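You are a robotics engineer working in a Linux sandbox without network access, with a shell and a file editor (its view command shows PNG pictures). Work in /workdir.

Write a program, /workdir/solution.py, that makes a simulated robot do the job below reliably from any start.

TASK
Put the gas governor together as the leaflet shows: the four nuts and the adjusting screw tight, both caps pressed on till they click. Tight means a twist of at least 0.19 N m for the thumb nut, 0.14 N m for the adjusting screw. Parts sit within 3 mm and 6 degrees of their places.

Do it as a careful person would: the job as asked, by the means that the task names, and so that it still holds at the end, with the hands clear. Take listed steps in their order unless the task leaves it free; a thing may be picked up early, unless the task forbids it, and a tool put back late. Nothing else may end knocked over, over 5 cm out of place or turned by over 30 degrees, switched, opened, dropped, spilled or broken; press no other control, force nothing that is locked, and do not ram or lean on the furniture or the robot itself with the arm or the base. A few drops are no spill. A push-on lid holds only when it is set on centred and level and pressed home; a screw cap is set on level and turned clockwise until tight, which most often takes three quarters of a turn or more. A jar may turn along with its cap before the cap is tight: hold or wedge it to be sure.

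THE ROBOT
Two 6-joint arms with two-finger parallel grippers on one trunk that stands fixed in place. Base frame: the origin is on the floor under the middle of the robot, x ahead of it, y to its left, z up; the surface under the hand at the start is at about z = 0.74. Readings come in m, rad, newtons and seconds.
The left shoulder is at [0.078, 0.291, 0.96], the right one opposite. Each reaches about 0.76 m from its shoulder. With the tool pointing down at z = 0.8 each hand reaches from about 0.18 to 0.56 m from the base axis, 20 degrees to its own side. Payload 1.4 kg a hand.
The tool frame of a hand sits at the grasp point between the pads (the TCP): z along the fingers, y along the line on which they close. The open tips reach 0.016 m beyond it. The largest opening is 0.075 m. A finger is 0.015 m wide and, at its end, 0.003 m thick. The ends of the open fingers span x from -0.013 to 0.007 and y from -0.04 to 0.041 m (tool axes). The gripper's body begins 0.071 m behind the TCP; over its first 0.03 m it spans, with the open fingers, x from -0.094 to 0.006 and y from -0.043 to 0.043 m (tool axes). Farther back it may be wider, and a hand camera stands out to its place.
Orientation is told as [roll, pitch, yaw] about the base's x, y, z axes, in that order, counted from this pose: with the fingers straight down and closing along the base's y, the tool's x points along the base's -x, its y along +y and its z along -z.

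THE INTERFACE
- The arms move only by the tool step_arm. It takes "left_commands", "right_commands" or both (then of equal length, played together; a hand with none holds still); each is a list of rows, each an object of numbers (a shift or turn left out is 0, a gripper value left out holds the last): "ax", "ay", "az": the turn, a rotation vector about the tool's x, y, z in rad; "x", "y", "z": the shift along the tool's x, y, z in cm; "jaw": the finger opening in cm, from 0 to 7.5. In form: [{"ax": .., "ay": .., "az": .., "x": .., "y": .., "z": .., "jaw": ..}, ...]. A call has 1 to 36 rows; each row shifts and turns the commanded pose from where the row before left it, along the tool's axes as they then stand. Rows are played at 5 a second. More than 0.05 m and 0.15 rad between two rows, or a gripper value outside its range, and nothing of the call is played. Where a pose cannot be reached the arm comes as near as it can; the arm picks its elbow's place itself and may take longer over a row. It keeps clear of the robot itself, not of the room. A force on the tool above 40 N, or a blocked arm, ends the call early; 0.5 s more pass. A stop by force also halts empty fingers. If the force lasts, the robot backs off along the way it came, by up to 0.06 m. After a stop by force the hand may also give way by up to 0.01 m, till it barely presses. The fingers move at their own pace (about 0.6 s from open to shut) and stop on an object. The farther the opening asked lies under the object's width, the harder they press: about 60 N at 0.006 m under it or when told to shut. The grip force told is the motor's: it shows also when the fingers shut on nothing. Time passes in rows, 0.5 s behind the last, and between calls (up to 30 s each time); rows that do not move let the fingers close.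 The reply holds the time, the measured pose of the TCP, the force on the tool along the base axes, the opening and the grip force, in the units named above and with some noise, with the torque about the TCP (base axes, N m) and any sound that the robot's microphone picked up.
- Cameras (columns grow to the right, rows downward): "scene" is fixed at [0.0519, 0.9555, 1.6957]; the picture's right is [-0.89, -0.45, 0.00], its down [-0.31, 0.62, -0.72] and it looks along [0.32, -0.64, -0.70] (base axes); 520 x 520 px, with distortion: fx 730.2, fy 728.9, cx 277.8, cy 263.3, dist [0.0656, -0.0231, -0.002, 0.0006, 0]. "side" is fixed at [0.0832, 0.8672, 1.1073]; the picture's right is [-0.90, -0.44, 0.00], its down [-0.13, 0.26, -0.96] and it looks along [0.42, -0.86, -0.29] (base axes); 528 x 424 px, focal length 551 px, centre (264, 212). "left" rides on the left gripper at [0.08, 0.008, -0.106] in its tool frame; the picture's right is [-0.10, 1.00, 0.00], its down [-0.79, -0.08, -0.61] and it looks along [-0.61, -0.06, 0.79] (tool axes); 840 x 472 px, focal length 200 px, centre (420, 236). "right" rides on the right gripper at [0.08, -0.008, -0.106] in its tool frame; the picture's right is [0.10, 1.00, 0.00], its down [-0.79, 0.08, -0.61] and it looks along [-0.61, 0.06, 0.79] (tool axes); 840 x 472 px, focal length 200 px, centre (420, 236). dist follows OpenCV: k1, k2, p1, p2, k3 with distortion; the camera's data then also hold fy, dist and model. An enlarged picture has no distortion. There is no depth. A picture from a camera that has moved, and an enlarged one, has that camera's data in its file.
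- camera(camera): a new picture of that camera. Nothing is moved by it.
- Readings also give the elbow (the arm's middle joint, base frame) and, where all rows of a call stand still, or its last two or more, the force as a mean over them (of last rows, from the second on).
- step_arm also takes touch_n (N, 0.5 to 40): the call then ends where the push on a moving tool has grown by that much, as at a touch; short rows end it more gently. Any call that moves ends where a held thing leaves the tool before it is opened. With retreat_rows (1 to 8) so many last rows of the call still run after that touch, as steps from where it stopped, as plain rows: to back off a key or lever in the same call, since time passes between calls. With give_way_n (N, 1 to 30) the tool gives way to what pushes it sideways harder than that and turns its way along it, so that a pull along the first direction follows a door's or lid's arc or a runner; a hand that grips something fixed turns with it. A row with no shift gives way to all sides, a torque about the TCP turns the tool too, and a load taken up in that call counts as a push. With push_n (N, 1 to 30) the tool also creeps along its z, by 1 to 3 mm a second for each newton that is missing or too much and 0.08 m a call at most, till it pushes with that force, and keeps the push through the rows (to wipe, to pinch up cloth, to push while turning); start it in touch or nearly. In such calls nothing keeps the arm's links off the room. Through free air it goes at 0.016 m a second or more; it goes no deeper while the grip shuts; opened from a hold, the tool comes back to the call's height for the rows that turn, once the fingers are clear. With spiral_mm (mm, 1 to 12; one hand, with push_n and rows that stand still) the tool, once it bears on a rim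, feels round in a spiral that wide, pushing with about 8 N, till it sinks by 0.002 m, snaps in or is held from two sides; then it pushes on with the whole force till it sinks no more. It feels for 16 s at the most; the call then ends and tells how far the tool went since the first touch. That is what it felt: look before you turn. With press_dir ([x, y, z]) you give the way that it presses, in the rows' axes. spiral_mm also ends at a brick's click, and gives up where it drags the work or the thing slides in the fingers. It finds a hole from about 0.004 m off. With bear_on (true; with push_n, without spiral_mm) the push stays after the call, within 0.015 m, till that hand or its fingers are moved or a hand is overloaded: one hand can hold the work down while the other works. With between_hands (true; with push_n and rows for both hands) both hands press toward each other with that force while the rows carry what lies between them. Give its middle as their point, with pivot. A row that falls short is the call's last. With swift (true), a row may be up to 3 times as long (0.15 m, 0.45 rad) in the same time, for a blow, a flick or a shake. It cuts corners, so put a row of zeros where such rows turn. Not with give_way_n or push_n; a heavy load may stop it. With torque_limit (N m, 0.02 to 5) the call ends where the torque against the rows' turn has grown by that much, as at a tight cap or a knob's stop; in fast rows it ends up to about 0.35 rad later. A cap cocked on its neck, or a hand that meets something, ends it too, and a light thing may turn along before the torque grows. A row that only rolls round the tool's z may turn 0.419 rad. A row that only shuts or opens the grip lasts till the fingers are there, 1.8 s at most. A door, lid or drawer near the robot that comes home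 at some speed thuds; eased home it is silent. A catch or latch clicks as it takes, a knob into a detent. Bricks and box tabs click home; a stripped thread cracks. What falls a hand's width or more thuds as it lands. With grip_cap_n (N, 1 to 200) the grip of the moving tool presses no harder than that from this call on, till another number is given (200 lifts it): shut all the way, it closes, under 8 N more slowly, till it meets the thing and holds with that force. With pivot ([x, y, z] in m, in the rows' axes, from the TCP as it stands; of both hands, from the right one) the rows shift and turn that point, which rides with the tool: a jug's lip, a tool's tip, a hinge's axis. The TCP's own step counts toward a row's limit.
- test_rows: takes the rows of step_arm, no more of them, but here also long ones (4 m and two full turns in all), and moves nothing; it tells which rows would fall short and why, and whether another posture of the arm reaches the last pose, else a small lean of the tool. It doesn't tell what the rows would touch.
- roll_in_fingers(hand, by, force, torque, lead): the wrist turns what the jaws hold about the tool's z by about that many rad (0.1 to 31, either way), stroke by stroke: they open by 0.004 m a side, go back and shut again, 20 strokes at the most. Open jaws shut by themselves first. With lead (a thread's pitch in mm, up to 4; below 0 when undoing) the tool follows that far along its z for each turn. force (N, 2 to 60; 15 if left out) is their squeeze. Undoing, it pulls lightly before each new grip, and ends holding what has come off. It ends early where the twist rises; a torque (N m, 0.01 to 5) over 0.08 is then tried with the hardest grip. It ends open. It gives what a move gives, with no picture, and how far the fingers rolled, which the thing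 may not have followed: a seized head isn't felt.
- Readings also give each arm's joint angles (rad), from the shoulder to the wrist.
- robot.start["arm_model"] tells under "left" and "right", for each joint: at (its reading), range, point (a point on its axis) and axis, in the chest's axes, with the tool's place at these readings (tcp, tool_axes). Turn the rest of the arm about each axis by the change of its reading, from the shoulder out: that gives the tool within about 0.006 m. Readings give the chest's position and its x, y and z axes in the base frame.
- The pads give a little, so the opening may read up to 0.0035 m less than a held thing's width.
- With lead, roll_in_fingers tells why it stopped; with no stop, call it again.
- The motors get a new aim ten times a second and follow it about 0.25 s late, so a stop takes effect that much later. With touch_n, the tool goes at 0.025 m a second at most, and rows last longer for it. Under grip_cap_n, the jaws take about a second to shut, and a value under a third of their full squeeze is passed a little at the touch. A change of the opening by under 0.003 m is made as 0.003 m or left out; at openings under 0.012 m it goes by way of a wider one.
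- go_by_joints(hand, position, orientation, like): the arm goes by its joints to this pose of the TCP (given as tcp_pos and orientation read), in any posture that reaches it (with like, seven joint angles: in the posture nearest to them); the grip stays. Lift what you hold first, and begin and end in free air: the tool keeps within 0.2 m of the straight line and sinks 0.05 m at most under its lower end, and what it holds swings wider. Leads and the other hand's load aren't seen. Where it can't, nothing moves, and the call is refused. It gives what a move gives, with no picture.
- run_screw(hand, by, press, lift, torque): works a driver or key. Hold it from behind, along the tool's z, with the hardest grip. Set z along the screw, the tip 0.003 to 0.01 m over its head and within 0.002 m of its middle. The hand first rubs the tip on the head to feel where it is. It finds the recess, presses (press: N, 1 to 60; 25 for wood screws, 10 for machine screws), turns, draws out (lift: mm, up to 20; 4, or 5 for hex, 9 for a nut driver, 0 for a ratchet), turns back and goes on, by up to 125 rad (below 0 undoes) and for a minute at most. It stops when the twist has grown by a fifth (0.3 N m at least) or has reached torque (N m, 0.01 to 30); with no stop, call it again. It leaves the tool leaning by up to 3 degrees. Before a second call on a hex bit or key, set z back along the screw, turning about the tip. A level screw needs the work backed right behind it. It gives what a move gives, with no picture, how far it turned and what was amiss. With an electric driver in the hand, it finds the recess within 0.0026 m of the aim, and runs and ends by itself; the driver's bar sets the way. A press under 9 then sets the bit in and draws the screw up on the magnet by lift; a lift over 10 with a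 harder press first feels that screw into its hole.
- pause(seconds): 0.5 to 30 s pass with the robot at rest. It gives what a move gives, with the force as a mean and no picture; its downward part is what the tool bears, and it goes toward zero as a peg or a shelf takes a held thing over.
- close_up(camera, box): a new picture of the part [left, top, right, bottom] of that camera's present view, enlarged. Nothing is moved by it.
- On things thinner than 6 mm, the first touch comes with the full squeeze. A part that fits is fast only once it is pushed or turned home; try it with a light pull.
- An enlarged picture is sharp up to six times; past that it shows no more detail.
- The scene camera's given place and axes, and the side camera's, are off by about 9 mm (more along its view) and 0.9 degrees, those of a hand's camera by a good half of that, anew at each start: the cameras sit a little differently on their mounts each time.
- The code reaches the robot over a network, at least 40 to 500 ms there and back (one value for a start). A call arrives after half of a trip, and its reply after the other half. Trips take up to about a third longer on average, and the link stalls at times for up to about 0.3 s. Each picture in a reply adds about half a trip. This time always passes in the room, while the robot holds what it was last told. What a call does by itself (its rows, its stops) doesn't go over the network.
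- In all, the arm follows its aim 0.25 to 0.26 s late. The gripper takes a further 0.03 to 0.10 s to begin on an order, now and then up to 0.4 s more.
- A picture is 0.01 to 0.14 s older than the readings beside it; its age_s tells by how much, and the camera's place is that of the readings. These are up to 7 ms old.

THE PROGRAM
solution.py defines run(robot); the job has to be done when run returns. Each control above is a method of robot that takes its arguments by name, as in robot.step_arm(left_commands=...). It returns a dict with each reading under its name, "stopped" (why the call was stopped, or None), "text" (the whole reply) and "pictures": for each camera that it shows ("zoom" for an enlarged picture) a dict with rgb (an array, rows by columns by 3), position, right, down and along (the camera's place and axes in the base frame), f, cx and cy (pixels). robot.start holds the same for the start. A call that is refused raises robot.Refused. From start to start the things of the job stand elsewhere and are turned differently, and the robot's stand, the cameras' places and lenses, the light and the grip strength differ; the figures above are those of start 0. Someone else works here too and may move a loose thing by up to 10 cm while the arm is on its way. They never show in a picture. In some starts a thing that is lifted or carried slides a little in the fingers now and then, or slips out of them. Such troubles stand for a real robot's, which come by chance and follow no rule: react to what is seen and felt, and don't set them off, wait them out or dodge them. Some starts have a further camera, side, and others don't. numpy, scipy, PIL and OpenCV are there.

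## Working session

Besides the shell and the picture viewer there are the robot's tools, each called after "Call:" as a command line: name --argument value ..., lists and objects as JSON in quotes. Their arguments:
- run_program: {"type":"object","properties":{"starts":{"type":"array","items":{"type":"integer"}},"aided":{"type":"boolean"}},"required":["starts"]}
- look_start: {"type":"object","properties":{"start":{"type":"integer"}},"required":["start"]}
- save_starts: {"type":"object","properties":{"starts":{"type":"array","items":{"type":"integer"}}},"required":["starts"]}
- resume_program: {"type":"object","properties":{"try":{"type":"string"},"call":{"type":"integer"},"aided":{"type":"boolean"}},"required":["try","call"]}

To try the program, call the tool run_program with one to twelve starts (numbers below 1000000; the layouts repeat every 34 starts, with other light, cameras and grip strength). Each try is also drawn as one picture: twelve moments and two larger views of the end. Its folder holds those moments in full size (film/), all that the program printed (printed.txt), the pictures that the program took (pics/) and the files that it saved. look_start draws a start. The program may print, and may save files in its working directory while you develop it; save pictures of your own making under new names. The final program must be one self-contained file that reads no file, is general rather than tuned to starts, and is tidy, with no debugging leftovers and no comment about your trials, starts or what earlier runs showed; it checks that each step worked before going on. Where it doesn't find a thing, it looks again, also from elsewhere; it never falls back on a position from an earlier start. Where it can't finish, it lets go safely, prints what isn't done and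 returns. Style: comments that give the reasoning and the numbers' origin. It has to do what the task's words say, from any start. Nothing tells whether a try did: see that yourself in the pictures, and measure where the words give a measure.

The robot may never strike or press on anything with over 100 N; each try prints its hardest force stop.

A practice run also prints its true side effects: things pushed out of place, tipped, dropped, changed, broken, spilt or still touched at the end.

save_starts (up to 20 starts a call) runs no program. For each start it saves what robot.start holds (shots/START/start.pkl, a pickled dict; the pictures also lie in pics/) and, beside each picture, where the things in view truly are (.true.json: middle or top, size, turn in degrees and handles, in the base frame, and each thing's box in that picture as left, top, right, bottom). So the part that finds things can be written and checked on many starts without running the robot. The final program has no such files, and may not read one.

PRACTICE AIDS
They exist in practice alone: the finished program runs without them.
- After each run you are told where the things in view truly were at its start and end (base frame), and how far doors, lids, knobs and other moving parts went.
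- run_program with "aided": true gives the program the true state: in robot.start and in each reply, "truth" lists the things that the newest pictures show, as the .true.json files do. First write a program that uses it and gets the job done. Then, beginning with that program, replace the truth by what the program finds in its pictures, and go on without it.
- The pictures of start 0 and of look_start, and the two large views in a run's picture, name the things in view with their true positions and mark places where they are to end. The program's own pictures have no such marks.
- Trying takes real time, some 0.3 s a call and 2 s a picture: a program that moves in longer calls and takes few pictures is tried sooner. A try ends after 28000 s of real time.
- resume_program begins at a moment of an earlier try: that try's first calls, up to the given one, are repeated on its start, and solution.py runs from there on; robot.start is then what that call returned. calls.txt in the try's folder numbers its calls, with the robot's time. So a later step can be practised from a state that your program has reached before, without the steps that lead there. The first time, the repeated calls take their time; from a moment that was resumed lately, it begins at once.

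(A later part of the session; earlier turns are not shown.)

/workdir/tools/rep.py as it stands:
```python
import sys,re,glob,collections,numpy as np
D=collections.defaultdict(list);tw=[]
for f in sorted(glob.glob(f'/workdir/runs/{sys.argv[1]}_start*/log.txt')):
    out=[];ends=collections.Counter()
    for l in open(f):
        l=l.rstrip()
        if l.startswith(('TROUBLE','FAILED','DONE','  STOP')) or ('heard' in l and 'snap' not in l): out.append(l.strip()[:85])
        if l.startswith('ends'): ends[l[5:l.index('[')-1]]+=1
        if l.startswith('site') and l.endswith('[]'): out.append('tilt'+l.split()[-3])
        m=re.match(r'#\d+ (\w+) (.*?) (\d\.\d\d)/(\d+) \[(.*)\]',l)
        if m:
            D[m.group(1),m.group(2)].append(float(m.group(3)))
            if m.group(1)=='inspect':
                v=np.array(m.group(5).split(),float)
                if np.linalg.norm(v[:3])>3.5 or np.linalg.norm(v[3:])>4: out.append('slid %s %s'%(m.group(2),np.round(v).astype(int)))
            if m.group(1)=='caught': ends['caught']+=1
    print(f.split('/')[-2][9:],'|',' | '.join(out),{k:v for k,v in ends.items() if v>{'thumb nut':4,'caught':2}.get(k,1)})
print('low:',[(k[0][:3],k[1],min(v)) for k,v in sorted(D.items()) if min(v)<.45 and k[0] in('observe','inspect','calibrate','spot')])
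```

```bash
cd /workdir && python3 tools/rep.py 074 | cut -c1-220 | head -150
```

```text
181 | tilt0 | >> t443 heard: thud | TROUBLE not found: test point cap 925.0 | >> t956 heard: thud | TROUBLE not found: thumb nut 1449.8 | >> t1527 heard: thud | TROUBLE not found: dust cap 2003.8 | >> t2078 heard: thud |
182 | tilt48 | >> t619 heard: thud | >> t752 heard: thud, thud | TROUBLE not found: thumb nut 1228.9 | >> t1264 heard: thud | >> t1521 heard: thud | TROUBLE not found: test point cap 2031.0 | >> t2058 heard: thud | >> t2
183 | tilt0 | slid body [ 5 -1  2  0  5  2] | >> t372 heard: thud | >> t577 heard: thud | >> t824 heard: thud | STOP t995 stopped in row 5 (left hand): the held thing left the tool; the commanded p | >> t1105 heard: thud
184 | tilt30 | >> t304 heard: thud | TROUBLE the test point cap is not where it was 602.8 | >> t714 heard: thud | TROUBLE not found: valve spindle 1121.0 | >> t1145 heard: thud | slid spring [ 4  0 -6  0  5  0] | >> t189
185 | TROUBLE the cover is not where it was 221.3 | tilt0 | >> t1244 heard: thud | TROUBLE not found: spring 1906.5 | >> t1932 heard: thud | DONE 2392.4 real 1747 {}
186 | tilt37 | STOP t268 stopped in row 8 (right hand): the held thing left the tool; the commanded  | TROUBLE the body is not in the fingers 269.4 | tilt22 | STOP t362 stopped in row 5 (right hand): the held thing left 
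187 | tilt22 | >> t484 heard: thud | >> t840 heard: thud | >> t1078 heard: thud | >> t1284 heard: thud | >> t1428 heard: thud | TROUBLE the thumb nut could not be brought within reach 1780.4 | >> t1886 heard: thud | >> t
188 | tilt0 | >> t393 heard: thud | >> t781 heard: thud | >> t1124 heard: thud | TROUBLE not found: spring 1469.9 | >> t1538 heard: thud | >> t1661 heard: thud | >> t1871 heard: thud | TROUBLE not found: spring button 21
189 | STOP t242 stopped in row 1 (right hand): the held thing left the tool; the commanded  | TROUBLE the thumb nut is not in the fingers 242.7 | tilt0 | >> t600 heard: thud | >> t602 heard: thud, thud, thud | TROUBLE no
190 | tilt22 | >> t382 heard: thud | TROUBLE not found: valve spindle 728.1 | slid filter ring [ -2   5 -11  -1  11   0] | >> t1256 heard: thud | slid spring [ -2   0 -11   1  19  -1] | slid spring [-4  2 -9  0 16  0] | 
192 | tilt30 | >> t426 heard: thud | TROUBLE not found: thumb nut 836.6 | >> t868 heard: thud | STOP t998 stopped in row 1 (left hand): the arm was blocked (forearm on something out | slid adjusting screw [-1 -6  6  0  3
198 | >> t334 heard: thud | >> t544 heard: thud | >> t814 heard: thud | >> t1015 heard: thud | TROUBLE not found: valve spindle 1706.9 | >> t2212 heard: thud | TROUBLE the spring has moved 2457.1 | TROUBLE the spring is 
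low: [('ins', 'adjusting screw', 0.23), ('ins', 'body', 0.17), ('ins', 'filter ring', 0.22), ('ins', 'spring', 0.35), ('ins', 'spring button', 0.32), ('ins', 'thumb nut', 0.3), ('obs', 'adjusting screw', 0.22), ('obs', '
```

```bash
cd /workdir && grep -n "STOP\|force" runs/074_start190/log.txt | cut -c1-260 | head -20; echo; grep -n "STOP" runs/074_start192/log.txt | cut -c1-300; echo; grep -n "stop" runs/074_start190/calls.txt | cut -c1-300 | head
```

```text
38:t270 l lower p [358.06 458.96 779.50] F [ 1.40  0.00 -2.50] w57.7 g57 stopped in row 9 (left hand): the force on the tool changed 
39:t272 l lower p [358.16 458.76 779.11] F [-2.90 -2.30  1.40] w57.7 g57 stopped in row 4 (left hand): the force on the tool changed 
48:t309 l lower p [454.81 385.18 772.52] F [ 0.40 -0.20  2.00] w34.7 g27 stopped in row 9 (left hand): the force on the tool changed 
49:t311 l lower p [454.81 385.08 772.52] F [ 1.20 -0.30  1.40] w34.7 g27 stopped in row 3 (left hand): the force on the tool changed 
59:t349 l lower p [389.12 309.94 790.83] F [-1.20 -0.20  1.60] w6.6 g44 stopped in row 9 (left hand): the force on the tool changed 
60:t350 l lower p [389.65 310.63 791.11] F [ 0.30 -0.30 -1.50] w6.6 g45 stopped in row 3 (left hand): the force on the tool changed 
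125:t764 l lower p [390.15 324.04 760.45] F [ 0.60  0.10 -0.30] w25.0 g23 stopped in row 10 (left hand): the force on the tool changed
126:t765 l lower p [389.73 323.75 760.09] F [ 1.20 -0.20 -1.60] w25.0 g22 stopped in row 3 (left hand): the force on the tool changed 
147:t914 l lower p [401.88 325.93 762.42] F [2.10 0.00 0.50] w24.6 g22 stopped in row 10 (left hand): the force on the tool changed
148:t915 l lower p [401.39 325.44 762.73] F [-2.00 -0.10  0.40] w24.6 g23 stopped in row 4 (left hand): the force on the tool changed 
157:t955 l lower p [398.14 323.42 760.00] F [1.90 0.50 0.50] w24.6 g22 stopped in row 8 (left hand): the force on the tool changed 
158:t956 l lower p [396.54 323.82 759.93] F [ 2.00 -0.60 -0.30] w24.6 g22 stopped in row 3 (left hand): the force on the tool changed 
169:t996 l lower p [395.53 325.22 759.86] F [-0.20  0.10  1.30] w25.0 g22 stopped in row 10 (left hand): the force on the tool changed
170:t997 l lower p [395.63 324.92 759.86] F [-0.20  0.40  0.80] w25.0 g22 stopped in row 4 (left hand): the force on the tool changed 
190:t1138 l lower p [471.67 260.33 773.08] F [-1.80  1.10  0.00] w32.8 g26 stopped in row 5 (left hand): the force on the tool changed 
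191:t1140 l lower p [470.97 260.52 771.69] F [-1.00 -0.80  1.20] w32.8 g27 stopped in row 4 (left hand): the force on the tool changed 
192:t1141 l lower p [470.88 260.03 771.80] F [0.30 1.00 0.30] w32.8 g27 stopped in row 4 (left hand): the force on the tool changed 
202:t1183 l lower p [457.22 379.82 769.39] F [0.00 0.70 0.60] w34.7 g29 stopped in row 8 (left hand): the force on the tool changed 
203:t1185 l lower p [457.03 380.83 769.38] F [ 1.20 -0.90  1.50] w34.7 g29 stopped in row 4 (left hand): the force on the tool changed 
213:t1222 l lower p [453.61 384.17 772.26] F [0.90 0.60 1.80] w35.1 g27 stopped in row 9 (left hand): the force on the tool changed 

238:  STOP t998 stopped in row 1 (left hand): the arm was blocked (forearm on something outside); the commanded pose is now the measured one
250:  STOP t1004 stopped in row 2 (left hand): the held thing left the tool; the commanded pose is now the measured one
```

```bash
cd /workdir && wc -l src/* && cat src/70_survey.py
```

```text
   117 src/10_geometry.py
   269 src/20_shapes.py
   200 src/30_fitting.py
   250 src/40_arm.py
   223 src/50_bench.py
   471 src/60_handling.py
   191 src/70_survey.py
   517 src/80_assembly.py
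  2238 total


# ---------------------------------------------------------------- finding the things

# Survey poses: the TCP's distance from the arm's base, its height, the tool's tilt, and bearings
# (outward is positive). The near ring sees the bench's front edge, the far one stays above the leaflet.
SCAN = [(280, 965, 0.0, (1.0, 0.45, -0.15, -0.8)), (445, 1030, 0.35, (-0.75, -0.2, 0.35))]
# Calibration views of the body: the camera's distance from the arm's base, bearing, height and twist.
# They differ in every joint, so that the joints' errors can be told apart.
SIGHTS = [(210, 0, 1040, 0), (290, 0.35, 1000, 0.8), (290, -0.3, 990, -0.8), (230, -0.7, 1000, 0.8),
          (300, -0.7, 1010, -0.8), (280, -0.4, 980, 0), (330, 0.1, 1020, 0.3)]
NEXT_DOOR = 570  # things that are farther to the side than this most likely belong to the next workplace
FREE = [40, 40, 40, 0.1, 0.1, 0.1]  # sigmas of a fit that leaves the whole pose open
QUARTERS = [Pose(R=about_z(k * math.pi / 2)) for k in range(4)]


def quarter_scores(view, shape, pose):
    """The body's block looks alike after each quarter turn. The ports' edges tell two of the four
    from the others, and the colour of the brass nipple (or its red cap) tells those two apart."""
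    nipple = [[NIPPLE[0] + 2 * math.cos(a), 2 * math.sin(a), z] for a in range(6) for z in (47, 50, 53)]
    tones = view.tones
    warmth = tones[..., 1] - mat_tone(tones)[1]
    scores = []
    for turned in (pose @ quarter for quarter in QUARTERS):
        pixels = view.project(turned @ nipple)
        u, v = pixels[view.within(pixels)].astype(int).T
        shown = len(u) and view.unhidden(turned @ [[*NIPPLE, NIPPLE_TOP + 8]], [(shape, turned)] + view.blockers)[0]
        scores.append(refine(view, shape, turned, FREE).support + 0.2 * (warmth[v, u].mean() if shown else 0.1))
    return np.array(scores)


class Surveyor(Handler):
    def scan(self, swerve=0.0):
        """Takes each arm through the survey poses, and yields its views."""
        for arm in sorted(self.arms, key=lambda arm: arm is not self.active):
            for distance, height, tilt, bearings in SCAN:
                for bearing in arm.side * (np.array(bearings) + swerve):
                    place = arm.base + distance * np.array([math.cos(bearing), math.sin(bearing)])
                    self.travel(arm, Pose([*place, height], pointing_down(bearing, tilt)), 75)
                    yield arm.look()

    def overviews(self):
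        """The fixed camera sees the whole bench unless an arm is in its way; then the hands look round."""
        for swerve in (0, 0.25):
            for arm in self.arms:
                self.park(arm)
            picture = self.link.robot.camera(camera='scene')['pictures']['scene']
            yield View(picture, camera_of(picture))
            yield from self.scan(swerve)

    def spot_body(self, view):
        """Tries the body's outline all over the bench, in tiles small enough to keep its perspective."""
        half = 0.1 * (view.camera.t[2] - TABLE) + 15
        spots = np.mgrid[190 + half:740:2 * half, half - 600:600:2 * half].reshape(2, -1).T
        fits = [locate(view, self.bench.body.shape, standing(spot), half + 5, [30, 30, 5, 0.01, 0.01, 0.1],
                       yaws=np.radians(np.arange(0, 180, 7.5)), keep=1, level=True)
                for spot in spots if view.within(view.project(standing(spot).t), -30)
                and np.linalg.norm(spot - view.camera.t[:2]) < 1.8 * (view.camera.t[2] - TABLE)]
        return max([fit for fit in fits if fit.shown > 200], key=lambda fit: fit.support, default=Fit(None, 0, 0))

    def calibrate_arm(self, arm, fixed):
        """Looks at the body from all round, and fits the arm's error to that. The first arm also settles
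        where the body stands; for the second one that is `fixed`. Returns scores for its quarter turns."""
        body, sightings, scores = self.bench.body, {}, np.zeros(4)
        arm.error = 0 * arm.error
        for sight in SIGHTS * 2:  # one that fails is tried again when the others have narrowed the search
            distance, bearing, height, twist = sight
            place = arm.base + distance * np.array([math.cos(bearing), arm.side * math.sin(bearing)])
            middle = body.pose @ [0, 0, 30]
            pose = arm.drawn_in(arm.aimed(np.array([*place, height]), middle, twist))
            if sight in sightings or arm.margin(pose) < 0:
                continue
            self.travel(arm, pose, 75)
            doubt = (1.2, 0.8, 0.4)[min(len(sightings), 2)]
            view = arm.look(middle, 75 + 55 * doubt)
            fit = Fit(None, 0.0, 0)
            for roll in (0, 0.07, -0.07):  # the picture may also be turned about the line of sight
                start = Pose(middle, rotation(roll * unit(middle - view.camera.t))) @ body.pose.moved(-middle)
                near = locate(view, body.shape, start, 70 * doubt, FREE, yaws=body.shape.yaws(0.2 * doubt),
                              ranges=1 + np.arange(-5, 6) * 0.03 * doubt, keep=3)
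                fit = max(fit, refine(view, body.shape, near.pose, FREE, reach=3), key=lambda fit: fit.support)
                if fit.support > 0.62:
                    break
            log('calibrate', arm.name, fit, fit.pose.t - body.pose.t)  #DBG
            if fit.support > 0.5:
                before = arm.error
                sighting = arm.read, view.camera.inv() @ fit.pose
                pose, misfit = arm.calibrate([*sightings.values(), sighting], body.pose, fixed)
                if misfit.max() > 6:  # in units of the joints' play
                    arm.error = before
                    say('misfit', misfit)  #DBG
                    continue
                body.pose, sightings[sight] = pose, sighting
                scores += quarter_scores(view, body.shape, fit.pose)
        if len(sightings) < 5:
            raise Lost(body)
        return scores

    def calibrate(self):
        """The readings are some degrees off; the body, being large and angular, shows by how much."""
        body = self.bench.body
        for arm in self.arms:
            self.park(arm)
            arm.calibrate_mount()
        for view in self.overviews():
            fit = self.spot_body(view)
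            log('spot', 'body', fit, fit.pose and fit.pose.t)  #DBG
            # Other things on the bench match up to a third of the body's outline.
            for _ in range(2 if fit.support > 0.38 else 0):
                body.pose = standing(fit.pose.t, fit.pose.yaw)
                near, far = sorted(self.arms, key=lambda arm: arm.distance(body.pose.t))
                try:
                    scores = self.calibrate_arm(near, False) + self.calibrate_arm(far, True)
                except Lost:
                    picture = self.link.robot.camera(camera='scene')['pictures']['scene']
                    fit = self.spot_body(View(picture, camera_of(picture)))
                    continue
                say('quarters', scores)  #DBG
                body.pose = body.pose @ QUARTERS[scores.argmax()]
                return
        raise Trouble('the body was not found')

    def face(self, spot, radius):
        """An arm whose camera has a near, steep and free view of a spot, if there is room for that."""
        arm, rim = self.active, spot + circle(0.6 * radius)
        beside = [thing for thing in self.bench.others() if clearance(spot[None] + 5 * UP, [thing]) > 0]

        def screened(eye):
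            return clearance(np.linspace(spot + 5 * UP, eye, 40), beside) < 0
        if arm:
            camera = arm.camera(arm.read, arm.error)
            around = spot + [[x, y, z] for x in (-radius, radius) for y in (-radius, radius) for z in (0, radius)]
            seen = camera.inv() @ around
            # In the picture's upper half, as the fingers fill the lower one.
            shown = np.all(abs(seen[:, :2]) < seen[:, 2:] * [1.3, 1.1]) and np.all(seen[:, 1] < -0.13 * seen[:, 2])
            near = np.linalg.norm(spot[:2] - camera.t[:2]) < 190 and camera.t[2] < TABLE + 280
            if shown and near and not behind_beam(camera.t, rim, 5).any() and not screened(camera.t):
                return arm
        arm, hull = min(self.arms, key=lambda arm: arm.distance(spot)), Gripper(75).hull()
        for fussy, rise, turn, back in itertools.product((True, False), (168, 205, 250, 300),
                                                         (0, 0.8, -0.8, 1.5, -1.5), (95, 30)):
            place = spot + about_z(arm.bearing(spot) + turn) @ [-back, 0, self.bench.ceiling() - TABLE + rise]
            pose = arm.drawn_in(arm.aimed(place, spot))
            pose = arm.drawn_in(arm.aimed(pose @ arm.mount.t, spot))
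            eye = pose @ arm.mount.t
            # The chart rounds off the furniture's corners by 23 mm.
            if (arm.margin(pose) > 0 and self.leeway(arm, pose, hull) > 30
                    and not behind_beam(eye, rim, 5).any() and not (fussy and screened(eye))):
                if rise > 168 or turn or back < 95: say('  face', spot[:2], rise, turn, back)  #DBG
                self.travel(arm, pose, 75)
                return arm
        say('  no view of', spot[:2])  #DBG
        return None

    def examine(self, spot, things, radius):
        """Notes the pose of that one of these missing things, if any, which stands at a spot."""
        arm = self.face(spot, radius)
        if not arm:
            return
        view = arm.look(spot + 0.4 * radius * UP, 1.4 * radius + 15)
        found = [(thing, self.match(view, thing, lean, spot, 0.4 * radius + 10))
                 for thing in {thing.name: thing for thing in things}.values()
                 for lean in ([0.0] if thing.steady else thing.leans)]
        for thing, fit in found:
            fit.support *= thing.wide or distinct(view, Thing(thing.name, fit.pose), self.bench.others())
        thing, fit = max(found, key=lambda item: item[1].merit)
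        log('examine', thing.name, fit, np.r_[fit.pose.t, math.degrees(fit.pose.lean), ([0] + sorted([item[1].support for item in found]))[-2:]], view, [(thing.shape, fit.pose)])  #DBG
        if fit.support > (0.55 if abs(spot[1]) > NEXT_DOOR else 0.45) and fit.shown > 35:
            turn = quarter_scores(view, thing.shape, fit.pose).argmax() if thing is self.bench.body else 0
            thing.pose = thing.settled(fit.pose) @ QUARTERS[turn]

    def survey(self, swerve=0.0):
        """Maps the bench, forgets things that have left their places, and looks for all that are missing."""
        plan = Plan(list(self.scan(swerve)))
        for thing in self.bench.vacated(plan):
            thing.pose = None
        self.bench.chart(plan, 55)  # for now only what is wider than any part counts as furniture

        def rank(island):
            """Across the bench from the hand that is out; last what may be a bit of something else."""
            spot, rim = island
            return abs(spot[1]) > NEXT_DOOR, rim < 0.65, self.bench.room(spot[None]) < 25, -spot[1] * self.active.side
        for wide, disc, least, radius in ((True, 90, 4000, 75), (False, 30, 50, 25)):
            for spot, rim in sorted(plan.islands(self.bench.others(), disc, least), key=rank):
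                things = [thing for thing in self.bench.missing() if thing.wide == wide]
                # Patches that join on to other things wait for a second survey.
                if things and rim > (0.4 if swerve else 0.65) and min(arm.distance(spot) for arm in self.arms) < 730:
                    self.examine(spot, things, radius)
        for thing in self.bench.missing():
            thing.steady = False
        self.bench.chart(plan, 6)
```

```bash
cd /workdir && ls runs/074_start190 | head -20; grep -n -i "above\|40 N\|overload\|blocked" runs/074_start190/log.txt runs/074_start190/calls.txt runs/074_start190/printed.txt | cut -c1-300 | head; echo ----; sed -n 225,256p runs/074_start192/log.txt | cut -c1-260
```

```text
calls.txt
dbg
film
film.png
log.txt
pics
printed.txt
solution.py
state
----
  >> t994 the left forearm leant on something, up to 29 N
t994 l lower p [396.37 430.36 769.13] F [-0.30 -3.70  7.10] w40.2 g0 
  >> t996 the left forearm leant on something, up to 34 N
  >> t996 hardest press of base, trunk or arm so far: 34 N
t996 l lower p [395.88 432.26 767.53] F [-1.20 -3.00  8.70] w40.2 g0 
  >> t996 the left forearm leant on something, up to 38 N
  >> t996 hardest press of base, trunk or arm so far: 38 N
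t996 l lower p [396.06 433.55 765.92] F [-2.20 -4.20  9.90] w40.2 g0 
  >> t997 the left forearm leant on something, up to 39 N
  >> t997 hardest press of base, trunk or arm so far: 39 N
  >> t998 the left forearm leant on something, up to 40 N
  >> t998 hardest press of base, trunk or arm so far: 40 N
  >> t998 stops so far: 1
  STOP t998 stopped in row 1 (left hand): the arm was blocked (forearm on something outside); the commanded pose is now the measured one
  >> t1000 the left forearm leant on something, up to 15 N
  >> t1000 hardest press of base, trunk or arm so far: 40 N
  >> t1000 stops so far: 1
t1000 l shut p [401.81 434.87 775.56] F [2.00 2.00 2.80] w21.9 g32 
  >> t1001 hardest press of base, trunk or arm so far: 40 N
  >> t1001 stops so far: 1
  >> t1002 hardest press of base, trunk or arm so far: 40 N
  >> t1002 stops so far: 1
#130 inspect adjusting screw 0.29/121 [-0.88 -5.61  5.86 -0.33  3.11  0.91]
  >> t1004 hardest press of base, trunk or arm so far: 40 N
  >> t1004 stops so far: 1
  STOP t1004 stopped in row 2 (left hand): the held thing left the tool; the commanded pose is now the measured one
  >> t1005 hardest press of base, trunk or arm so far: 40 N
  >> t1005 stops so far: 1
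TROUBLE the adjusting screw is not in the fingers 1005.1
  >> t1006 hardest press of base, trunk or arm so far: 40 N
  >> t1006 stops so far: 1
  >> t1009 hardest press of base, trunk or arm so far: 40 N
```

```bash
cd /workdir && cat src/40_arm.py src/50_bench.py
```

```text
# ---------------------------------------------------------------- the arms
# Link lengths and joint ranges are those of robot.start['arm_model']. The angles used here are the
# same for both arms: bearing, shoulder, elbow, wrist pitch, wrist yaw and roll.

SHOULDER = (20.0, 960.0)  # out from the arm's upright axis, and height
UPPER_ARM, FOREARM, FOREARM_RISE, WRIST = 264.0, 252.2, 0.2402, 74.0
HAND = np.array([44.0, 0.0, 166.3])  # from the wrist's centre to the TCP, in the tool frame
LOWEST = np.array([-1.6, -1.536, FOREARM_RISE + 0.3, -1.536, -1.536, -2.059])
HIGHEST = np.array([1.6, 2.059, 3.054, 1.536, 1.536, 2.059])
BEND = 0.55  # with the elbow straighter than this, a mm of reach takes so much angle that the arm hunts
USUAL = np.array([0.0, 0.5, 1.6, 1.0, 0.0, 0.0])


def forward(angles, base):
    bearing, shoulder, elbow, pitch, yaw, roll = angles
    slope, hang = shoulder + elbow - math.pi / 2 - FOREARM_RISE, shoulder + elbow + pitch - math.pi
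    out = SHOULDER[0] + UPPER_ARM * math.sin(shoulder) + FOREARM * math.cos(slope) - WRIST * math.sin(hang)
    z = SHOULDER[1] + UPPER_ARM * math.cos(shoulder) - FOREARM * math.sin(slope) - WRIST * math.cos(hang)
    axes = about_z(bearing) @ rotation([0, hang, 0]) @ rotation([yaw, 0, 0]) @ pointing_down(roll)
    return Pose(axes @ HAND + [base[0] + out * math.cos(bearing), base[1] + out * math.sin(bearing), z], axes)


def inverse(pose, base):
    """The angles for a pose. Beyond reach the elbow comes out overstretched, below its range."""
    x, y, z = pose.t - pose.R @ HAND - [*base, 0]
    bearing = math.atan2(y, x)
    axes = about_z(-bearing) @ pose.R
    hang = math.atan2(-axes[0, 2], -axes[2, 2])
    out, up = math.hypot(x, y) + WRIST * math.sin(hang) - SHOULDER[0], z + WRIST * math.cos(hang) - SHOULDER[1]
    cosine = (out ** 2 + up ** 2 - UPPER_ARM ** 2 - FOREARM ** 2) / (2 * UPPER_ARM * FOREARM)
    bend = math.acos(max(cosine, -1)) if cosine < 1 else 1 - cosine
    shoulder = math.atan2(out, up) - math.atan2(FOREARM * math.sin(bend), UPPER_ARM + FOREARM * math.cos(bend))
    elbow = bend + FOREARM_RISE
    return np.array([bearing, shoulder, elbow, hang + math.pi - shoulder - elbow,
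                     math.asin(np.clip(axes[1, 2], -1, 1)), math.atan2(-axes[1, 0], axes[1, 1])])


class Link:
    """The robot and its latest reply."""

    def __init__(self, robot):
        self.robot, self.reply, self.rested = robot, robot.start, True
        self.heard = ''  # the sounds since this was last cleared

    def call(self, control, **arguments):
        try:
            self.reply = getattr(self.robot, control)(**arguments)
        except self.robot.Refused as refusal:
            raise Trouble(f'a move was refused ({refusal})') from refusal
        self.rested = control == 'pause'
        self.heard += ''.join(line for line in self.reply['text'].splitlines() if line.startswith('heard'))
        return self.reply

    def rest(self):
        """Pictures are a little older than the readings, so the two agree only once the arms are still."""
        if not self.rested:
            self.call('pause', seconds=0.5)


class Arm:
    """One arm. `read` is the tool's frame by the motors, `pose` the same with what the camera has
    taught about their error. All moves are given in the corrected terms."""

    # The error has an offset and a gain for each joint, a shift, and a turn of the camera about the
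    # TCP. These are their likely sizes: the task tells of 2 to 6 degrees, most of it in the wrist.
    DOUBT = np.r_[0.012, 0.015, 0.015, 0.05, 0.04, 0.07, [0.012] * 6, [12.0] * 3, [0.007] * 3]

    def __init__(self, link, name):
        self.link, self.name = link, name
        self.side = 1 if name == 'left' else -1
        self.base = BASES[name]
        picture = link.robot.start['pictures'][name]
        self.mount = self.read.inv() @ camera_of(picture)
        self.lens = {key: picture[key] for key in ('f', 'cx', 'cy')}
        self.error = np.zeros(len(self.DOUBT))
        self.grasp = None  # how the fingers hold a thing, if they do

    # readings

    def reading(self, key):
        return np.array(self.link.reply[f'{self.name}_{key}'])

    @property
    def read(self):
        roll, pitch, yaw = self.reading('orientation')
        turn = about_z(yaw) @ rotation([0, pitch, 0]) @ rotation([roll, 0, 0])
        return Pose(1000 * self.reading('tcp_pos'), turn @ pointing_down(0))

    @property
    def opening(self):
        return 1000 * float(self.reading('opening'))

    @property
    def pose(self):
        return self.corrected(self.read, self.error)

    @property
    def held(self):
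        return self.grasp and self.grasp.thing

    # kinematics

    def corrected(self, read, error):
        angles = inverse(read, self.base)
        true = forward(angles + error[:6] + error[6:12] * (angles - USUAL), self.base)
        return (true @ forward(angles, self.base).inv() @ read).moved(error[12:15])

    def camera(self, read, error):
        return self.corrected(read, error) @ Pose(R=rotation(error[15:])) @ self.mount

    def angles(self, pose):
        """What the motors read when the tool truly has this pose."""
        true = inverse(pose.moved(-self.error[12:15]), self.base)
        return USUAL + (true - USUAL - self.error[:6]) / (1 + self.error[6:12])

    def as_read(self, pose):
        return forward(self.angles(pose), self.base)

    def margin(self, pose):
        """How far (rad) the joints stay from their limits; negative if the pose is out of reach."""
        angles = self.angles(pose)
        return min((angles - LOWEST).min(), (HIGHEST - angles).min())

    def bend(self, pose):
        return self.angles(pose)[2] - FOREARM_RISE

    def bearing(self, point):
        return math.atan2(point[1] - self.base[1], point[0] - self.base[0])

    def distance(self, point):
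        return math.hypot(point[0] - self.base[0], point[1] - self.base[1])

    def drawn_in(self, pose):
        """The pose, brought as much nearer to the arm's base as it takes to reach it."""
        inward = 4 * unit([*(self.base - pose.t[:2]), 0])
        while self.distance(pose.t) > 280:
            angles = self.angles(pose)
            if angles[2] > LOWEST[2] + 0.04 and angles[3] < HIGHEST[3] - 0.035:
                break
            pose = pose.moved(inward)
        return pose

    # moves

    def play(self, steps, opening=None, origin=None, **options):
        """Runs through readings in turn, a row for each; a number among them is an opening for the jaws.
        Rows add to the last command, so starting from the present reading makes up for any lag. Where
        the hand is held fast that would build up force, and the last command is given as `origin`."""
        rows, last = [], origin or self.read
        for step in steps:
            if isinstance(step, Pose):
                change, last = last.inv() @ step, step
                rows.append(dict(zip(('x', 'y', 'z', 'ax', 'ay', 'az'),
                                     map(float, [*change.t / 10, *rotvec(change.R)]))))
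            else:
                rows.append({'jaw': float(step) / 10})
        if opening is not None:
            rows[0]['jaw'] = float(np.clip(opening, 0, 75)) / 10
        for first in range(0, len(rows), 36):
            reply = self.link.call('step_arm', **{f'{self.name}_commands': rows[first:first + 36]}, **options)
            if reply['stopped']:
                break
        return reply

    def between(self, start, end, stride):
        """Poses on the straight line to `end`, at most `stride` mm apart. The tool turns as it would if
        the joints went evenly, which takes the roll the way round that its range allows."""
        first, shift = inverse(start, self.base), end.t - start.t
        change = inverse(end, self.base) - first
        # The three pitch joints turn the tool by their sum; a row may turn 0.15 rad.
        turn = abs(change[0]) + math.hypot(change[1:4].sum(), change[4]) + abs(change[5])
        n = max(1, math.ceil(max(np.linalg.norm(shift), max(turn, abs(change[2])) * 30 / 0.14) / stride))
        return [Pose(start.t + shift * k / n, forward(first + change * k / n, self.base).R) for k in range(1, n + 1)]

    def line(self, pose, stride=30.0, **options):
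        return self.play(self.between(self.read, self.as_read(pose), stride), **options)

    def settle(self, pose, within=0.5, **options):
        """The soft joints stop short by some mm, so the rest of the way is asked for again."""
        for _ in range(4):
            reply = self.line(pose, **options)
            miss = self.pose.inv() @ pose
            if reply['stopped'] or np.linalg.norm(miss.t) < within and np.linalg.norm(rotvec(miss.R)) < within / 60:
                break
        return reply

    def jaws(self, opening, **options):
        return self.play([opening], **options)

    # pictures

    def look(self, point=None, span=None):
        """A picture from the hand's camera: all of it, or enlarged to show `span` mm round a point."""
        self.link.rest()
        camera = self.camera(self.read, self.error)
        if point is None:
            picture = self.link.robot.camera(camera=self.name)['pictures'][self.name]
        else:
            seen = camera.inv() @ point
            depth = max(seen[2], 30.0)
            middle = np.array([self.lens['cx'], self.lens['cy']])
            zoom = np.clip(middle[1] * depth / (self.lens['f'] * span), 1.1, 6.0)
            half = np.floor(middle / zoom)
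            centre = np.round(np.clip(seen[:2] / depth * self.lens['f'] + middle, half, 2 * middle - half))
            box = [int(v) for v in (*(centre - half), *(centre + half))]
            picture = self.link.robot.close_up(camera=self.name, box=box)['pictures']['zoom']
        load = [(self.held.shape, self.pose @ self.grasp.grip)] if self.grasp else []
        return View(picture, camera, [(Gripper(self.opening), self.pose)] + load)

    def aimed(self, place, target, twist=0.0):
        """The tool's pose with its camera at `place` and a free view of `target`. The fingers begin 31
        degrees off the tool's z, so the tool leans until the target is at most 22 degrees off it."""
        sight = unit(target - place)
        bearing = self.bearing(place)
        axes = pointing_down(bearing + np.clip(wrap(math.atan2(sight[1], sight[0]) + twist - bearing), -1.7, 1.7))
        axes = rotation(unit(np.cross(-UP, sight)) * max(0.0, math.acos(-sight[2]) - 0.38)) @ axes
        return Pose(place - axes @ self.mount.t, axes)

    def calibrate_mount(self):
        """The camera sits some 5 mm and 0.5 degrees off its given place. The fingers' outline tells where."""
        for opening in (50, 65, 35):
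            self.jaws(opening)
            view = self.look(self.pose @ [0, 0, -5], 45)
            view.blockers = []
            fit = locate(view, Gripper(self.opening).outline(), self.pose, 22, [6, 6, 6, 0.01, 0.01, 0.01],
                         ranges=np.arange(0.865, 1.15, 0.015), keep=3)
            if fit.support > 0.6:
                self.mount = fit.pose.inv() @ view.camera
                return
        raise Trouble(f'the {self.name} camera does not show its fingers')

    def calibrate(self, sightings, landmark, fixed):
        """Fits the error to sightings (reading, pose in the camera's frame) of a thing that stands level
        on the bench. Its place is fitted too unless it is `fixed`, and is returned."""
        def place(x):
            return landmark if fixed else standing(landmark.t[:2] + 100 * x[-3:-1], landmark.yaw + x[-1])

        def misses(x):
            # Whatever the joints' errors, the task puts the fingertips only some mm from their reading.
            usual = forward(USUAL, self.base)
            rows = [np.r_[x[:12], (self.corrected(usual, x[:-3] * self.DOUBT).t - usual.t) / 6, x[15:]]]
            for read, seen in sightings:
                miss = self.camera(read, x[:-3] * self.DOUBT).inv() @ place(x) @ seen.inv()
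                rows.append(np.r_[miss.t / 0.9, rotvec(miss.R) / 0.003])  # the play of the joints
            return np.concatenate(rows)
        x = least_squares(misses, np.r_[self.error / self.DOUBT, 0, 0, 0], method='lm', ftol=1e-3).x
        self.error = x[:-3] * self.DOUBT
        return place(x), abs(misses(x)[len(x):]).reshape(-1, 6).max(1)


# ---------------------------------------------------------------- what stands on the bench

# The leans (degrees) at which a part that has fallen may come to rest, other than upright. The ring
# and the spring are alike at both ends; the wide parts do not topple.
TOPPLED = {'filter ring': [90], 'valve spindle': [105], 'spring': [90], 'spring button': [90, 180],
           'thumb nut': [90, 180], 'adjusting screw': [98, 180], 'dust cap': [90, 180], 'test point cap': [90, 180]}
PLATES = ('diaphragm', 'cover')


def allowance(pose):
    """A part loses a fifth of its outline in its own shadow when it lies on its side, and a tenth upside down."""
    return 1 + 0.25 * math.sin(pose.lean) + 0.1 * (pose.lean > 2.5)


class Thing:
    def __init__(self, name, pose=None):
        self.name, self.shape, self.pose = name, SHAPES[name], pose
        self.wide = self.shape.radius > 40  # the body and the plates
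        self.leans = np.radians([0] + TOPPLED.get(name, []))
        self.steady = True  # there is no reason to think that it has toppled

    @property
    def toppled(self):
        return self.pose.lean > 1.0

    @property
    def lying(self):
        return math.sin(self.pose.lean) > 0.7

    @property
    def grounded(self):
        """It is on the bench, not caught on the governor."""
        return self.pose.t[2] < TABLE + 20 or self.toppled

    def gaps(self, others):
        """How far each of the other things stands from this one, seen from above."""
        mine = self.posts
        return np.array([(np.linalg.norm(posts[:, None, :2] - mine[:, :2], axis=2) - posts[:, 2:3] - mine[:, 2]).min()
                         for posts in (other.posts for other in others)])

    def settled(self, pose):
        """How it comes to rest on the bench from a pose."""
        lean = min(self.leans, key=lambda lean: abs(lean - pose.lean))
        if not lean:
            return standing(pose.t, pose.yaw)
        return standing(pose @ [0, 0, self.shape.height / 2], pose.azimuth) @ self.shape.leaning(lean)

    def adopt(self, seen):
        """Takes a measured pose, and returns how far it was off. Any lean that this adds is the camera's.
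        It is taken out about the upper part, where the hand works."""
        before, upper = self.pose, Pose([0, 0, 0.75 * self.shape.height])
        turn = about_z(rotvec(seen.R @ before.R.T)[2])
        self.pose = Pose(seen @ upper.t, turn @ before.R) @ upper.inv()
        self.steady = not self.toppled
        return np.linalg.norm(self.pose.t - before.t)

    @property
    def posts(self):
        posts = np.array(self.shape.posts, float)
        tops = self.pose @ posts[:, [0, 1, 3]] + np.outer(posts[:, 2], UP) * math.sin(self.pose.lean)
        return np.insert(tops, 2, posts[:, 2], 1)


def clearance(points, things):
    """The least room that points have beside or above things; negative where they are in one."""
    if not things:
        return 1000.0
    posts = np.vstack([thing.posts for thing in things])
    low, high = points.min(0), points.max(0)
    posts = posts[np.all(abs(posts[:, :2] - (low + high)[:2] / 2) < (high - low)[:2] / 2 + posts[:, 2:3] + 40, 1)]
    points = points[points[:, 2] < posts[:, 3].max(initial=0) + 40]
    beside = np.hypot(points[:, :1] - posts[:, 0], points[:, 1:2] - posts[:, 1]) - posts[:, 2]
    return np.maximum(beside, points[:, 2:] - posts[:, 3]).min(initial=40.0)


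def mat_tone(tones):
    """The mat's tone in a picture: it is the only green thing, with a green excess of 0.13 to 0.25."""
    green = (tones[..., 0] > 0.07) & (tones[..., 0] < 0.45) & (abs(tones[..., 1] + 0.03) < 0.25)
    return np.median(tones[green], 0) if green.any() else np.array([0.18, 0.0, 4.7])


def is_mat(tones, mat):
    """Grey things lack all of the mat's green excess, so the line is drawn half way. Shadows keep it."""
    off = tones - mat
    return (np.hypot(off[..., 0], 0.6 * off[..., 1]) < 0.45 * mat[0]) & (off[..., 2] > -1.0) & (off[..., 2] < 0.5)


def silhouette(view, things):
    return view.covered(*[thing.pose @ thing.shape.blocks()[0] for thing in things])


def stands_out(view, thing, known):
    """Whether little mat shows inside a thing's outline, and mostly mat or known things from 5 to 9 mm round it."""
    inside, tones = silhouette(view, [thing]), view.tones
    distance = cv2.distanceTransform((~inside).astype(np.uint8), cv2.DIST_L2, 3) / view.scale(thing.pose.t)
    band, mat = (abs(distance - 7) < 2) & ~silhouette(view, known), is_mat(tones, mat_tone(tones))
    return mat[inside].sum() < 0.3 * inside.sum() and mat[band].sum() >= 0.56 * band.sum()


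def distinct(view, thing, known):
    """Whether a thing is neither inside a known one nor, in the picture, largely on top of a small one."""
    shape, inside = thing.shape, silhouette(view, [thing])
    shared = inside & silhouette(view, [other for other in known if not other.wide])
    return (clearance(thing.pose @ [[0, 0, shape.height / 2]], known) > min(shape.radius, shape.height / 2) / 2
            and shared.sum() < 0.3 * inside.sum())


class Plan:
    """The bench from above. Seen from several sides, only a thing's own footprint never shows mat."""

    CELL = 2.0
    POINTS = np.moveaxis(np.mgrid[41:900:CELL, -759:760:CELL, TABLE:TABLE + 1], 0, -1)[:, :, 0]

    def __init__(self, views):
        seen, bare = np.zeros((2, *self.POINTS.shape[:2]))
        for view in views:
            pixels = view.project(self.POINTS).astype(np.float32)
            hand = view.covered(*[pose @ block for solid, pose in view.blockers for block in solid.blocks()])
            hand = cv2.dilate(hand.astype(np.uint8), np.ones((7, 7), np.uint8))
            offset = self.POINTS - view.camera.t
            steep = -offset[..., 2] / np.linalg.norm(offset, axis=2)
            shown = (view.within(pixels, 1) & (offset @ view.camera.R[:, 2] > 50) & (steep > 0.45)
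                     & (cv2.remap(hand, pixels, None, cv2.INTER_NEAREST) == 0))
            shown[shown] = ~behind_beam(view.camera.t, self.POINTS[shown], 2.0)
            tones = cv2.remap(view.tones, pixels, None, cv2.INTER_LINEAR)
            weight = shown * steep ** 5  # an error in the camera's angle tells most in a flat view
            seen += weight
            bare += weight * is_mat(tones, mat_tone(tones[shown]))
        labels, _ = ndimage.label(bare > 0.4 * seen)
        mat = labels == np.bincount(labels.ravel(), labels.ravel() > 0).argmax()
        self.covered = self.opened(~mat, 3)

    @classmethod
    def depth(cls, mask):
        """How far each cell lies inside the mask."""
        return cls.CELL * cv2.distanceTransform(mask.astype(np.uint8), cv2.DIST_L2, cv2.DIST_MASK_PRECISE)

    @classmethod
    def opened(cls, mask, radius):
        """What a disc can sweep inside the mask."""
        return mask & (cls.depth(cls.depth(mask) <= radius) <= radius + cls.CELL)

    @classmethod
    def cells(cls, points):
        index = np.round((np.asarray(points)[..., :2] - cls.POINTS[0, 0, :2]) / cls.CELL).astype(int)
        return tuple(np.moveaxis(np.clip(index, 0, np.array(cls.POINTS.shape[:2]) - 1), -1, 0))

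    @classmethod
    def under(cls, things, margin):
        mask = np.zeros(cls.POINTS.shape[:2], np.uint8)
        for x, y, radius, _ in (post for thing in things for post in thing.posts):
            middle = tuple(int(i) for i in cls.cells([x, y]))[::-1]
            cv2.circle(mask, middle, round(max(radius + margin, 0) / cls.CELL), 1, -1)
        return mask > 0

    def islands(self, known, radius, least):
        """The covered patches, other than `known` things, that are too narrow for a disc of this radius and
        measure `least` mm2 or more: each one's middle, and the share of its rim that borders on mat."""
        left = self.opened(self.covered & ~self.under(known, 7), 3)
        labels, _ = ndimage.label(self.opened(left & ~self.opened(left, radius), 3))
        found = []
        for label, box in enumerate(ndimage.find_objects(labels), 1):
            box = tuple(slice(max(0, side.start - 4), side.stop + 4) for side in box)
            patch = labels[box] == label
            rim = ndimage.binary_dilation(patch, iterations=3) & ~ndimage.binary_dilation(patch)
            if patch.sum() * self.CELL ** 2 >= least:
                found.append((self.POINTS[box][patch].mean(0), 1 - self.covered[box][rim].mean()))
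        return found


class Bench:
    """The things that stand on the bench, and the room round them. One that has to be looked for has no pose."""

    def __init__(self):
        self.things = [Thing(name) for name in SHAPES for _ in range(4 if name == 'thumb nut' else 1)]
        self.body = self.things[0]  # mounted parts are added to its shape
        self.on_mat = self.unblocked = np.full(Plan.POINTS.shape[:2], -np.inf)
        # Cells that are known to bear no furniture, which stays put. The beam is allowed for by itself.
        self.free = np.all(abs(Plan.POINTS[..., :2]) < BEAM[1, :2] + 15, -1)

    def chart(self, plan, radius):
        """Notes how far each cell is from the mat's bounds, and from the unknown things on it that are
        wider than a disc of this radius: leaflet, bins, strays."""
        known = plan.under(self.others(), 7)
        labels, _ = ndimage.label(plan.covered & ~plan.opened(plan.covered & ~known, 25))
        mat = ~plan.covered | known | np.isin(labels, np.setdiff1d(labels[known], 0))

        def hull(cells):
            corners = cv2.convexHull(np.array(cells, np.int32)[:, ::-1].copy())
            return cv2.fillConvexPoly(np.zeros(mat.shape, np.uint8), corners, 1) > 0
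        # Between the bench's edge and the robot there is only air, and so there is for 80 mm past its ends.
        cells, aside = np.argwhere(mat), np.array([0, 80 / plan.CELL])
        bases = np.transpose(plan.cells(list(BASES.values())))
        self.free |= mat | hull(np.vstack([cells + aside, cells - aside, bases])) & ~hull(cells)
        blocked = plan.opened(~self.free, radius)
        self.on_mat, self.unblocked = plan.depth(mat), plan.depth(~blocked) - plan.depth(blocked)

    def room(self, points):
        """The least room to the furniture. The bins are 120 mm high; the leaflet is higher but leans back."""
        return (self.unblocked[Plan.cells(points)] + 0.45 * np.maximum(points[:, 2] - TABLE - 130, 0)).min()

    def vacated(self, plan):
        """Things at whose places the plan shows bare mat; far from the camera, it may be 10 mm off. For a
        square plate a strip of mat is enough, but not for the body, whose sides mirror the mat."""
        return [thing for thing in self.others() if plan.covered[plan.under([thing], 10)].mean() < 0.05
                or thing.name in PLATES and thing.grounded and plan.covered[plan.under([thing], -10)].mean() < 0.85]

    def others(self, *things):
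        return [thing for thing in self.things if thing.pose and thing not in things]

    def pinned(self):
        """The parts that the body may be resting on."""
        parts = [thing for thing in self.others(self.body) if thing.grounded]
        return {part for part, gap in zip(parts, self.body.gaps(parts)) if gap < -4}

    def missing(self):
        return [thing for thing in self.things if not thing.pose]

    def ceiling(self):
        """A height that clears all things by 16 mm."""
        return 16 + max((thing.pose.t[2] if thing.pose else TABLE) + thing.shape.height for thing in self.things)
```

```bash
cd /workdir && sed -n 205,226p runs/074_start192/log.txt | cut -c1-260; grep -n "body" runs/074_start192/log.txt | head -20 | cut -c1-200; ls runs/074_start192/film; grep -n "N\b" runs/074_start190/log.txt | grep -v lower | cut -c1-250 | head
```

```text
shift adjusting screw [372.57 398.93] [390.17 418.60] 98 98 left 0
#118 observe adjusting screw 0.39/167 [ 0.75 -0.14 -1.47 -0.07]
#119 observe adjusting screw 0.41/167 [ 0.83 -0.13 -1.58 -0.17]
#120 observe adjusting screw 0.40/166 [ 0.34 -1.26  0.09  0.10]
#121 observe adjusting screw 0.40/166 [ 0.72 -1.19 -0.47 -0.04]
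t956 l lower p [384.46 400.44 762.98] F [0.50 0.10 0.70] w39.9 g0 
t960 l shut p [384.56 399.94 763.87] F [-1.60  0.80  2.00] w27.0 g32 
#122 inspect adjusting screw 0.51/151 [ 1.30  0.28 -2.12  0.04  1.29  0.24]
#123 inspect adjusting screw 0.49/152 [-0.19  0.01  0.24 -0.02 -0.23 -0.10]
t974 l lower p [395.97 428.61 763.72] F [0.20 0.80 1.00] w27.3 g32 stopped in row 9 (left hand): the force on the tool changed 
t975 l lower p [395.87 428.81 763.63] F [0.90 0.90 1.80] w27.3 g32 stopped in row 2 (left hand): the force on the tool changed 
#124 observe adjusting screw 0.43/168 [-3.20  1.61 -0.01 -1.77]
#125 observe adjusting screw 0.41/168 [-3.20  1.64 -0.06 -1.50]
shift adjusting screw [388.11 419.67] [390.82 428.38] 98 21 left -31
#126 observe adjusting screw 0.41/149 [-0.65 -1.57  0.63 -0.22]
#127 observe adjusting screw 0.40/149 [-0.66 -1.58  0.69 -0.19]
#128 observe adjusting screw 0.41/149 [-0.12 -0.01  0.82 -0.26]
#129 observe adjusting screw 0.41/149 [-0.17  0.11  0.03  0.02]
  >> t993 the left forearm leant on something, up to 22 N
t993 l lower p [396.82 433.18 777.41] F [-0.80 -1.50  5.30] w40.2 g0 
  >> t994 the left forearm leant on something, up to 29 N
t994 l lower p [396.37 430.36 769.13] F [-0.30 -3.70  7.10] w40.2 g0 
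1:#1 spot body 0.73/547 [529.68 -35.86 736.49]
30:surveyed 184.5 [('body', [535.0, -23.0]), ('filter ring', [473.0, -128.0]), ('valve spindle', [642.0, 255.0]), ('diaphragm', [538.0, 153.0]), ('spring', [530.0, 285.0]), ('spring button', [475.0, 2
32:#29 observe body 0.68/489 [0.91 0.18 1.32 0.12]
33:#30 observe body 0.68/477 [-0.67 -0.39 -0.21 -0.09]
36:#31 inspect body 0.57/380 [-0.22  0.13 -0.02  0.09 -0.26  0.43]
37:#32 inspect body 0.58/381 [ 0.03 -0.14 -0.07  0.11 -0.01 -0.01]
40:#33 observe body 0.67/485 [ 0.41  0.88 -0.01  0.28]
71:#48 observe body 0.72/441 [ 0.93  0.93  0.57 -0.23]
72:#49 observe body 0.71/441 [-0.33  0.18  0.03 -0.02]
74:#51 observe body 0.59/121 [-2.15  1.60 -0.38  0.09]
75:#52 observe body 0.69/105 [-0.86  0.29 -0.24 -0.02]
113:TRUE cover [ 1.00  1.00 46.00] seat 48 tilt 0 rel 90 body [359.00 291.00] 89.0
114:#53 observe body 0.52/609 [ 0.13  0.04 -1.43 -0.50]
123:DROP thumb nut body aim [426 235] true ([498, 87, 748], 174, 'gap 166') 432.0
130:surveyed 505.7 [('filter ring', [473.0, -128.0]), ('valve spindle', [642.0, 255.0]), ('diaphragm', [538.0, 153.0]), ('spring', [530.0, 285.0]), ('spring button', [475.0, 282.0]), ('thumb nut', [35
131:#62 observe body 0.53/595 [-1.37  0.73 -1.25  0.37]
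133:#64 observe body 0.51/578 [-0.37 -0.22 -0.26 -0.04]
135:#66 observe body 0.54/667 [-1.08  0.98 -0.22  0.27]
156:surveyed 665.6 [('filter ring', [473.0, -128.0]), ('valve spindle', [642.0, 255.0]), ('diaphragm', [538.0, 153.0]), ('spring', [530.0, 285.0]), ('spring button', [475.0, 282.0]), ('thumb nut', [35
157:#84 observe body 0.50/587 [-0.52  1.24  0.14  0.00]
00_0s.png
01_66s.png
02_149s.png
03_296s.png
04_534s.png
05_734s.png
06_1078s.png
07_1402s.png
08_1745s.png
09_1967s.png
10_2190s.png
11_2553s.png
291:  >> t1631 stops so far: 1, the hardest at 69 N
292:  STOP t1631 stopped in row 3 (left hand): the force on the tool passed its limit at 69 N (the readings are from after the stop); the commanded pose is now the measured one
293:  >> t1632 stops so far: 1, the hardest at 69 N
295:  >> t1638 stops so far: 1, the hardest at 69 N
296:  >> t1640 stops so far: 1, the hardest at 69 N
297:  >> t1641 stops so far: 1, the hardest at 69 N
299:  >> t1644 stops so far: 1, the hardest at 69 N
300:  >> t1645 stops so far: 1, the hardest at 69 N
301:  >> t1646 stops so far: 1, the hardest at 69 N
302:  >> t1647 stops so far: 1, the hardest at 69 N
```

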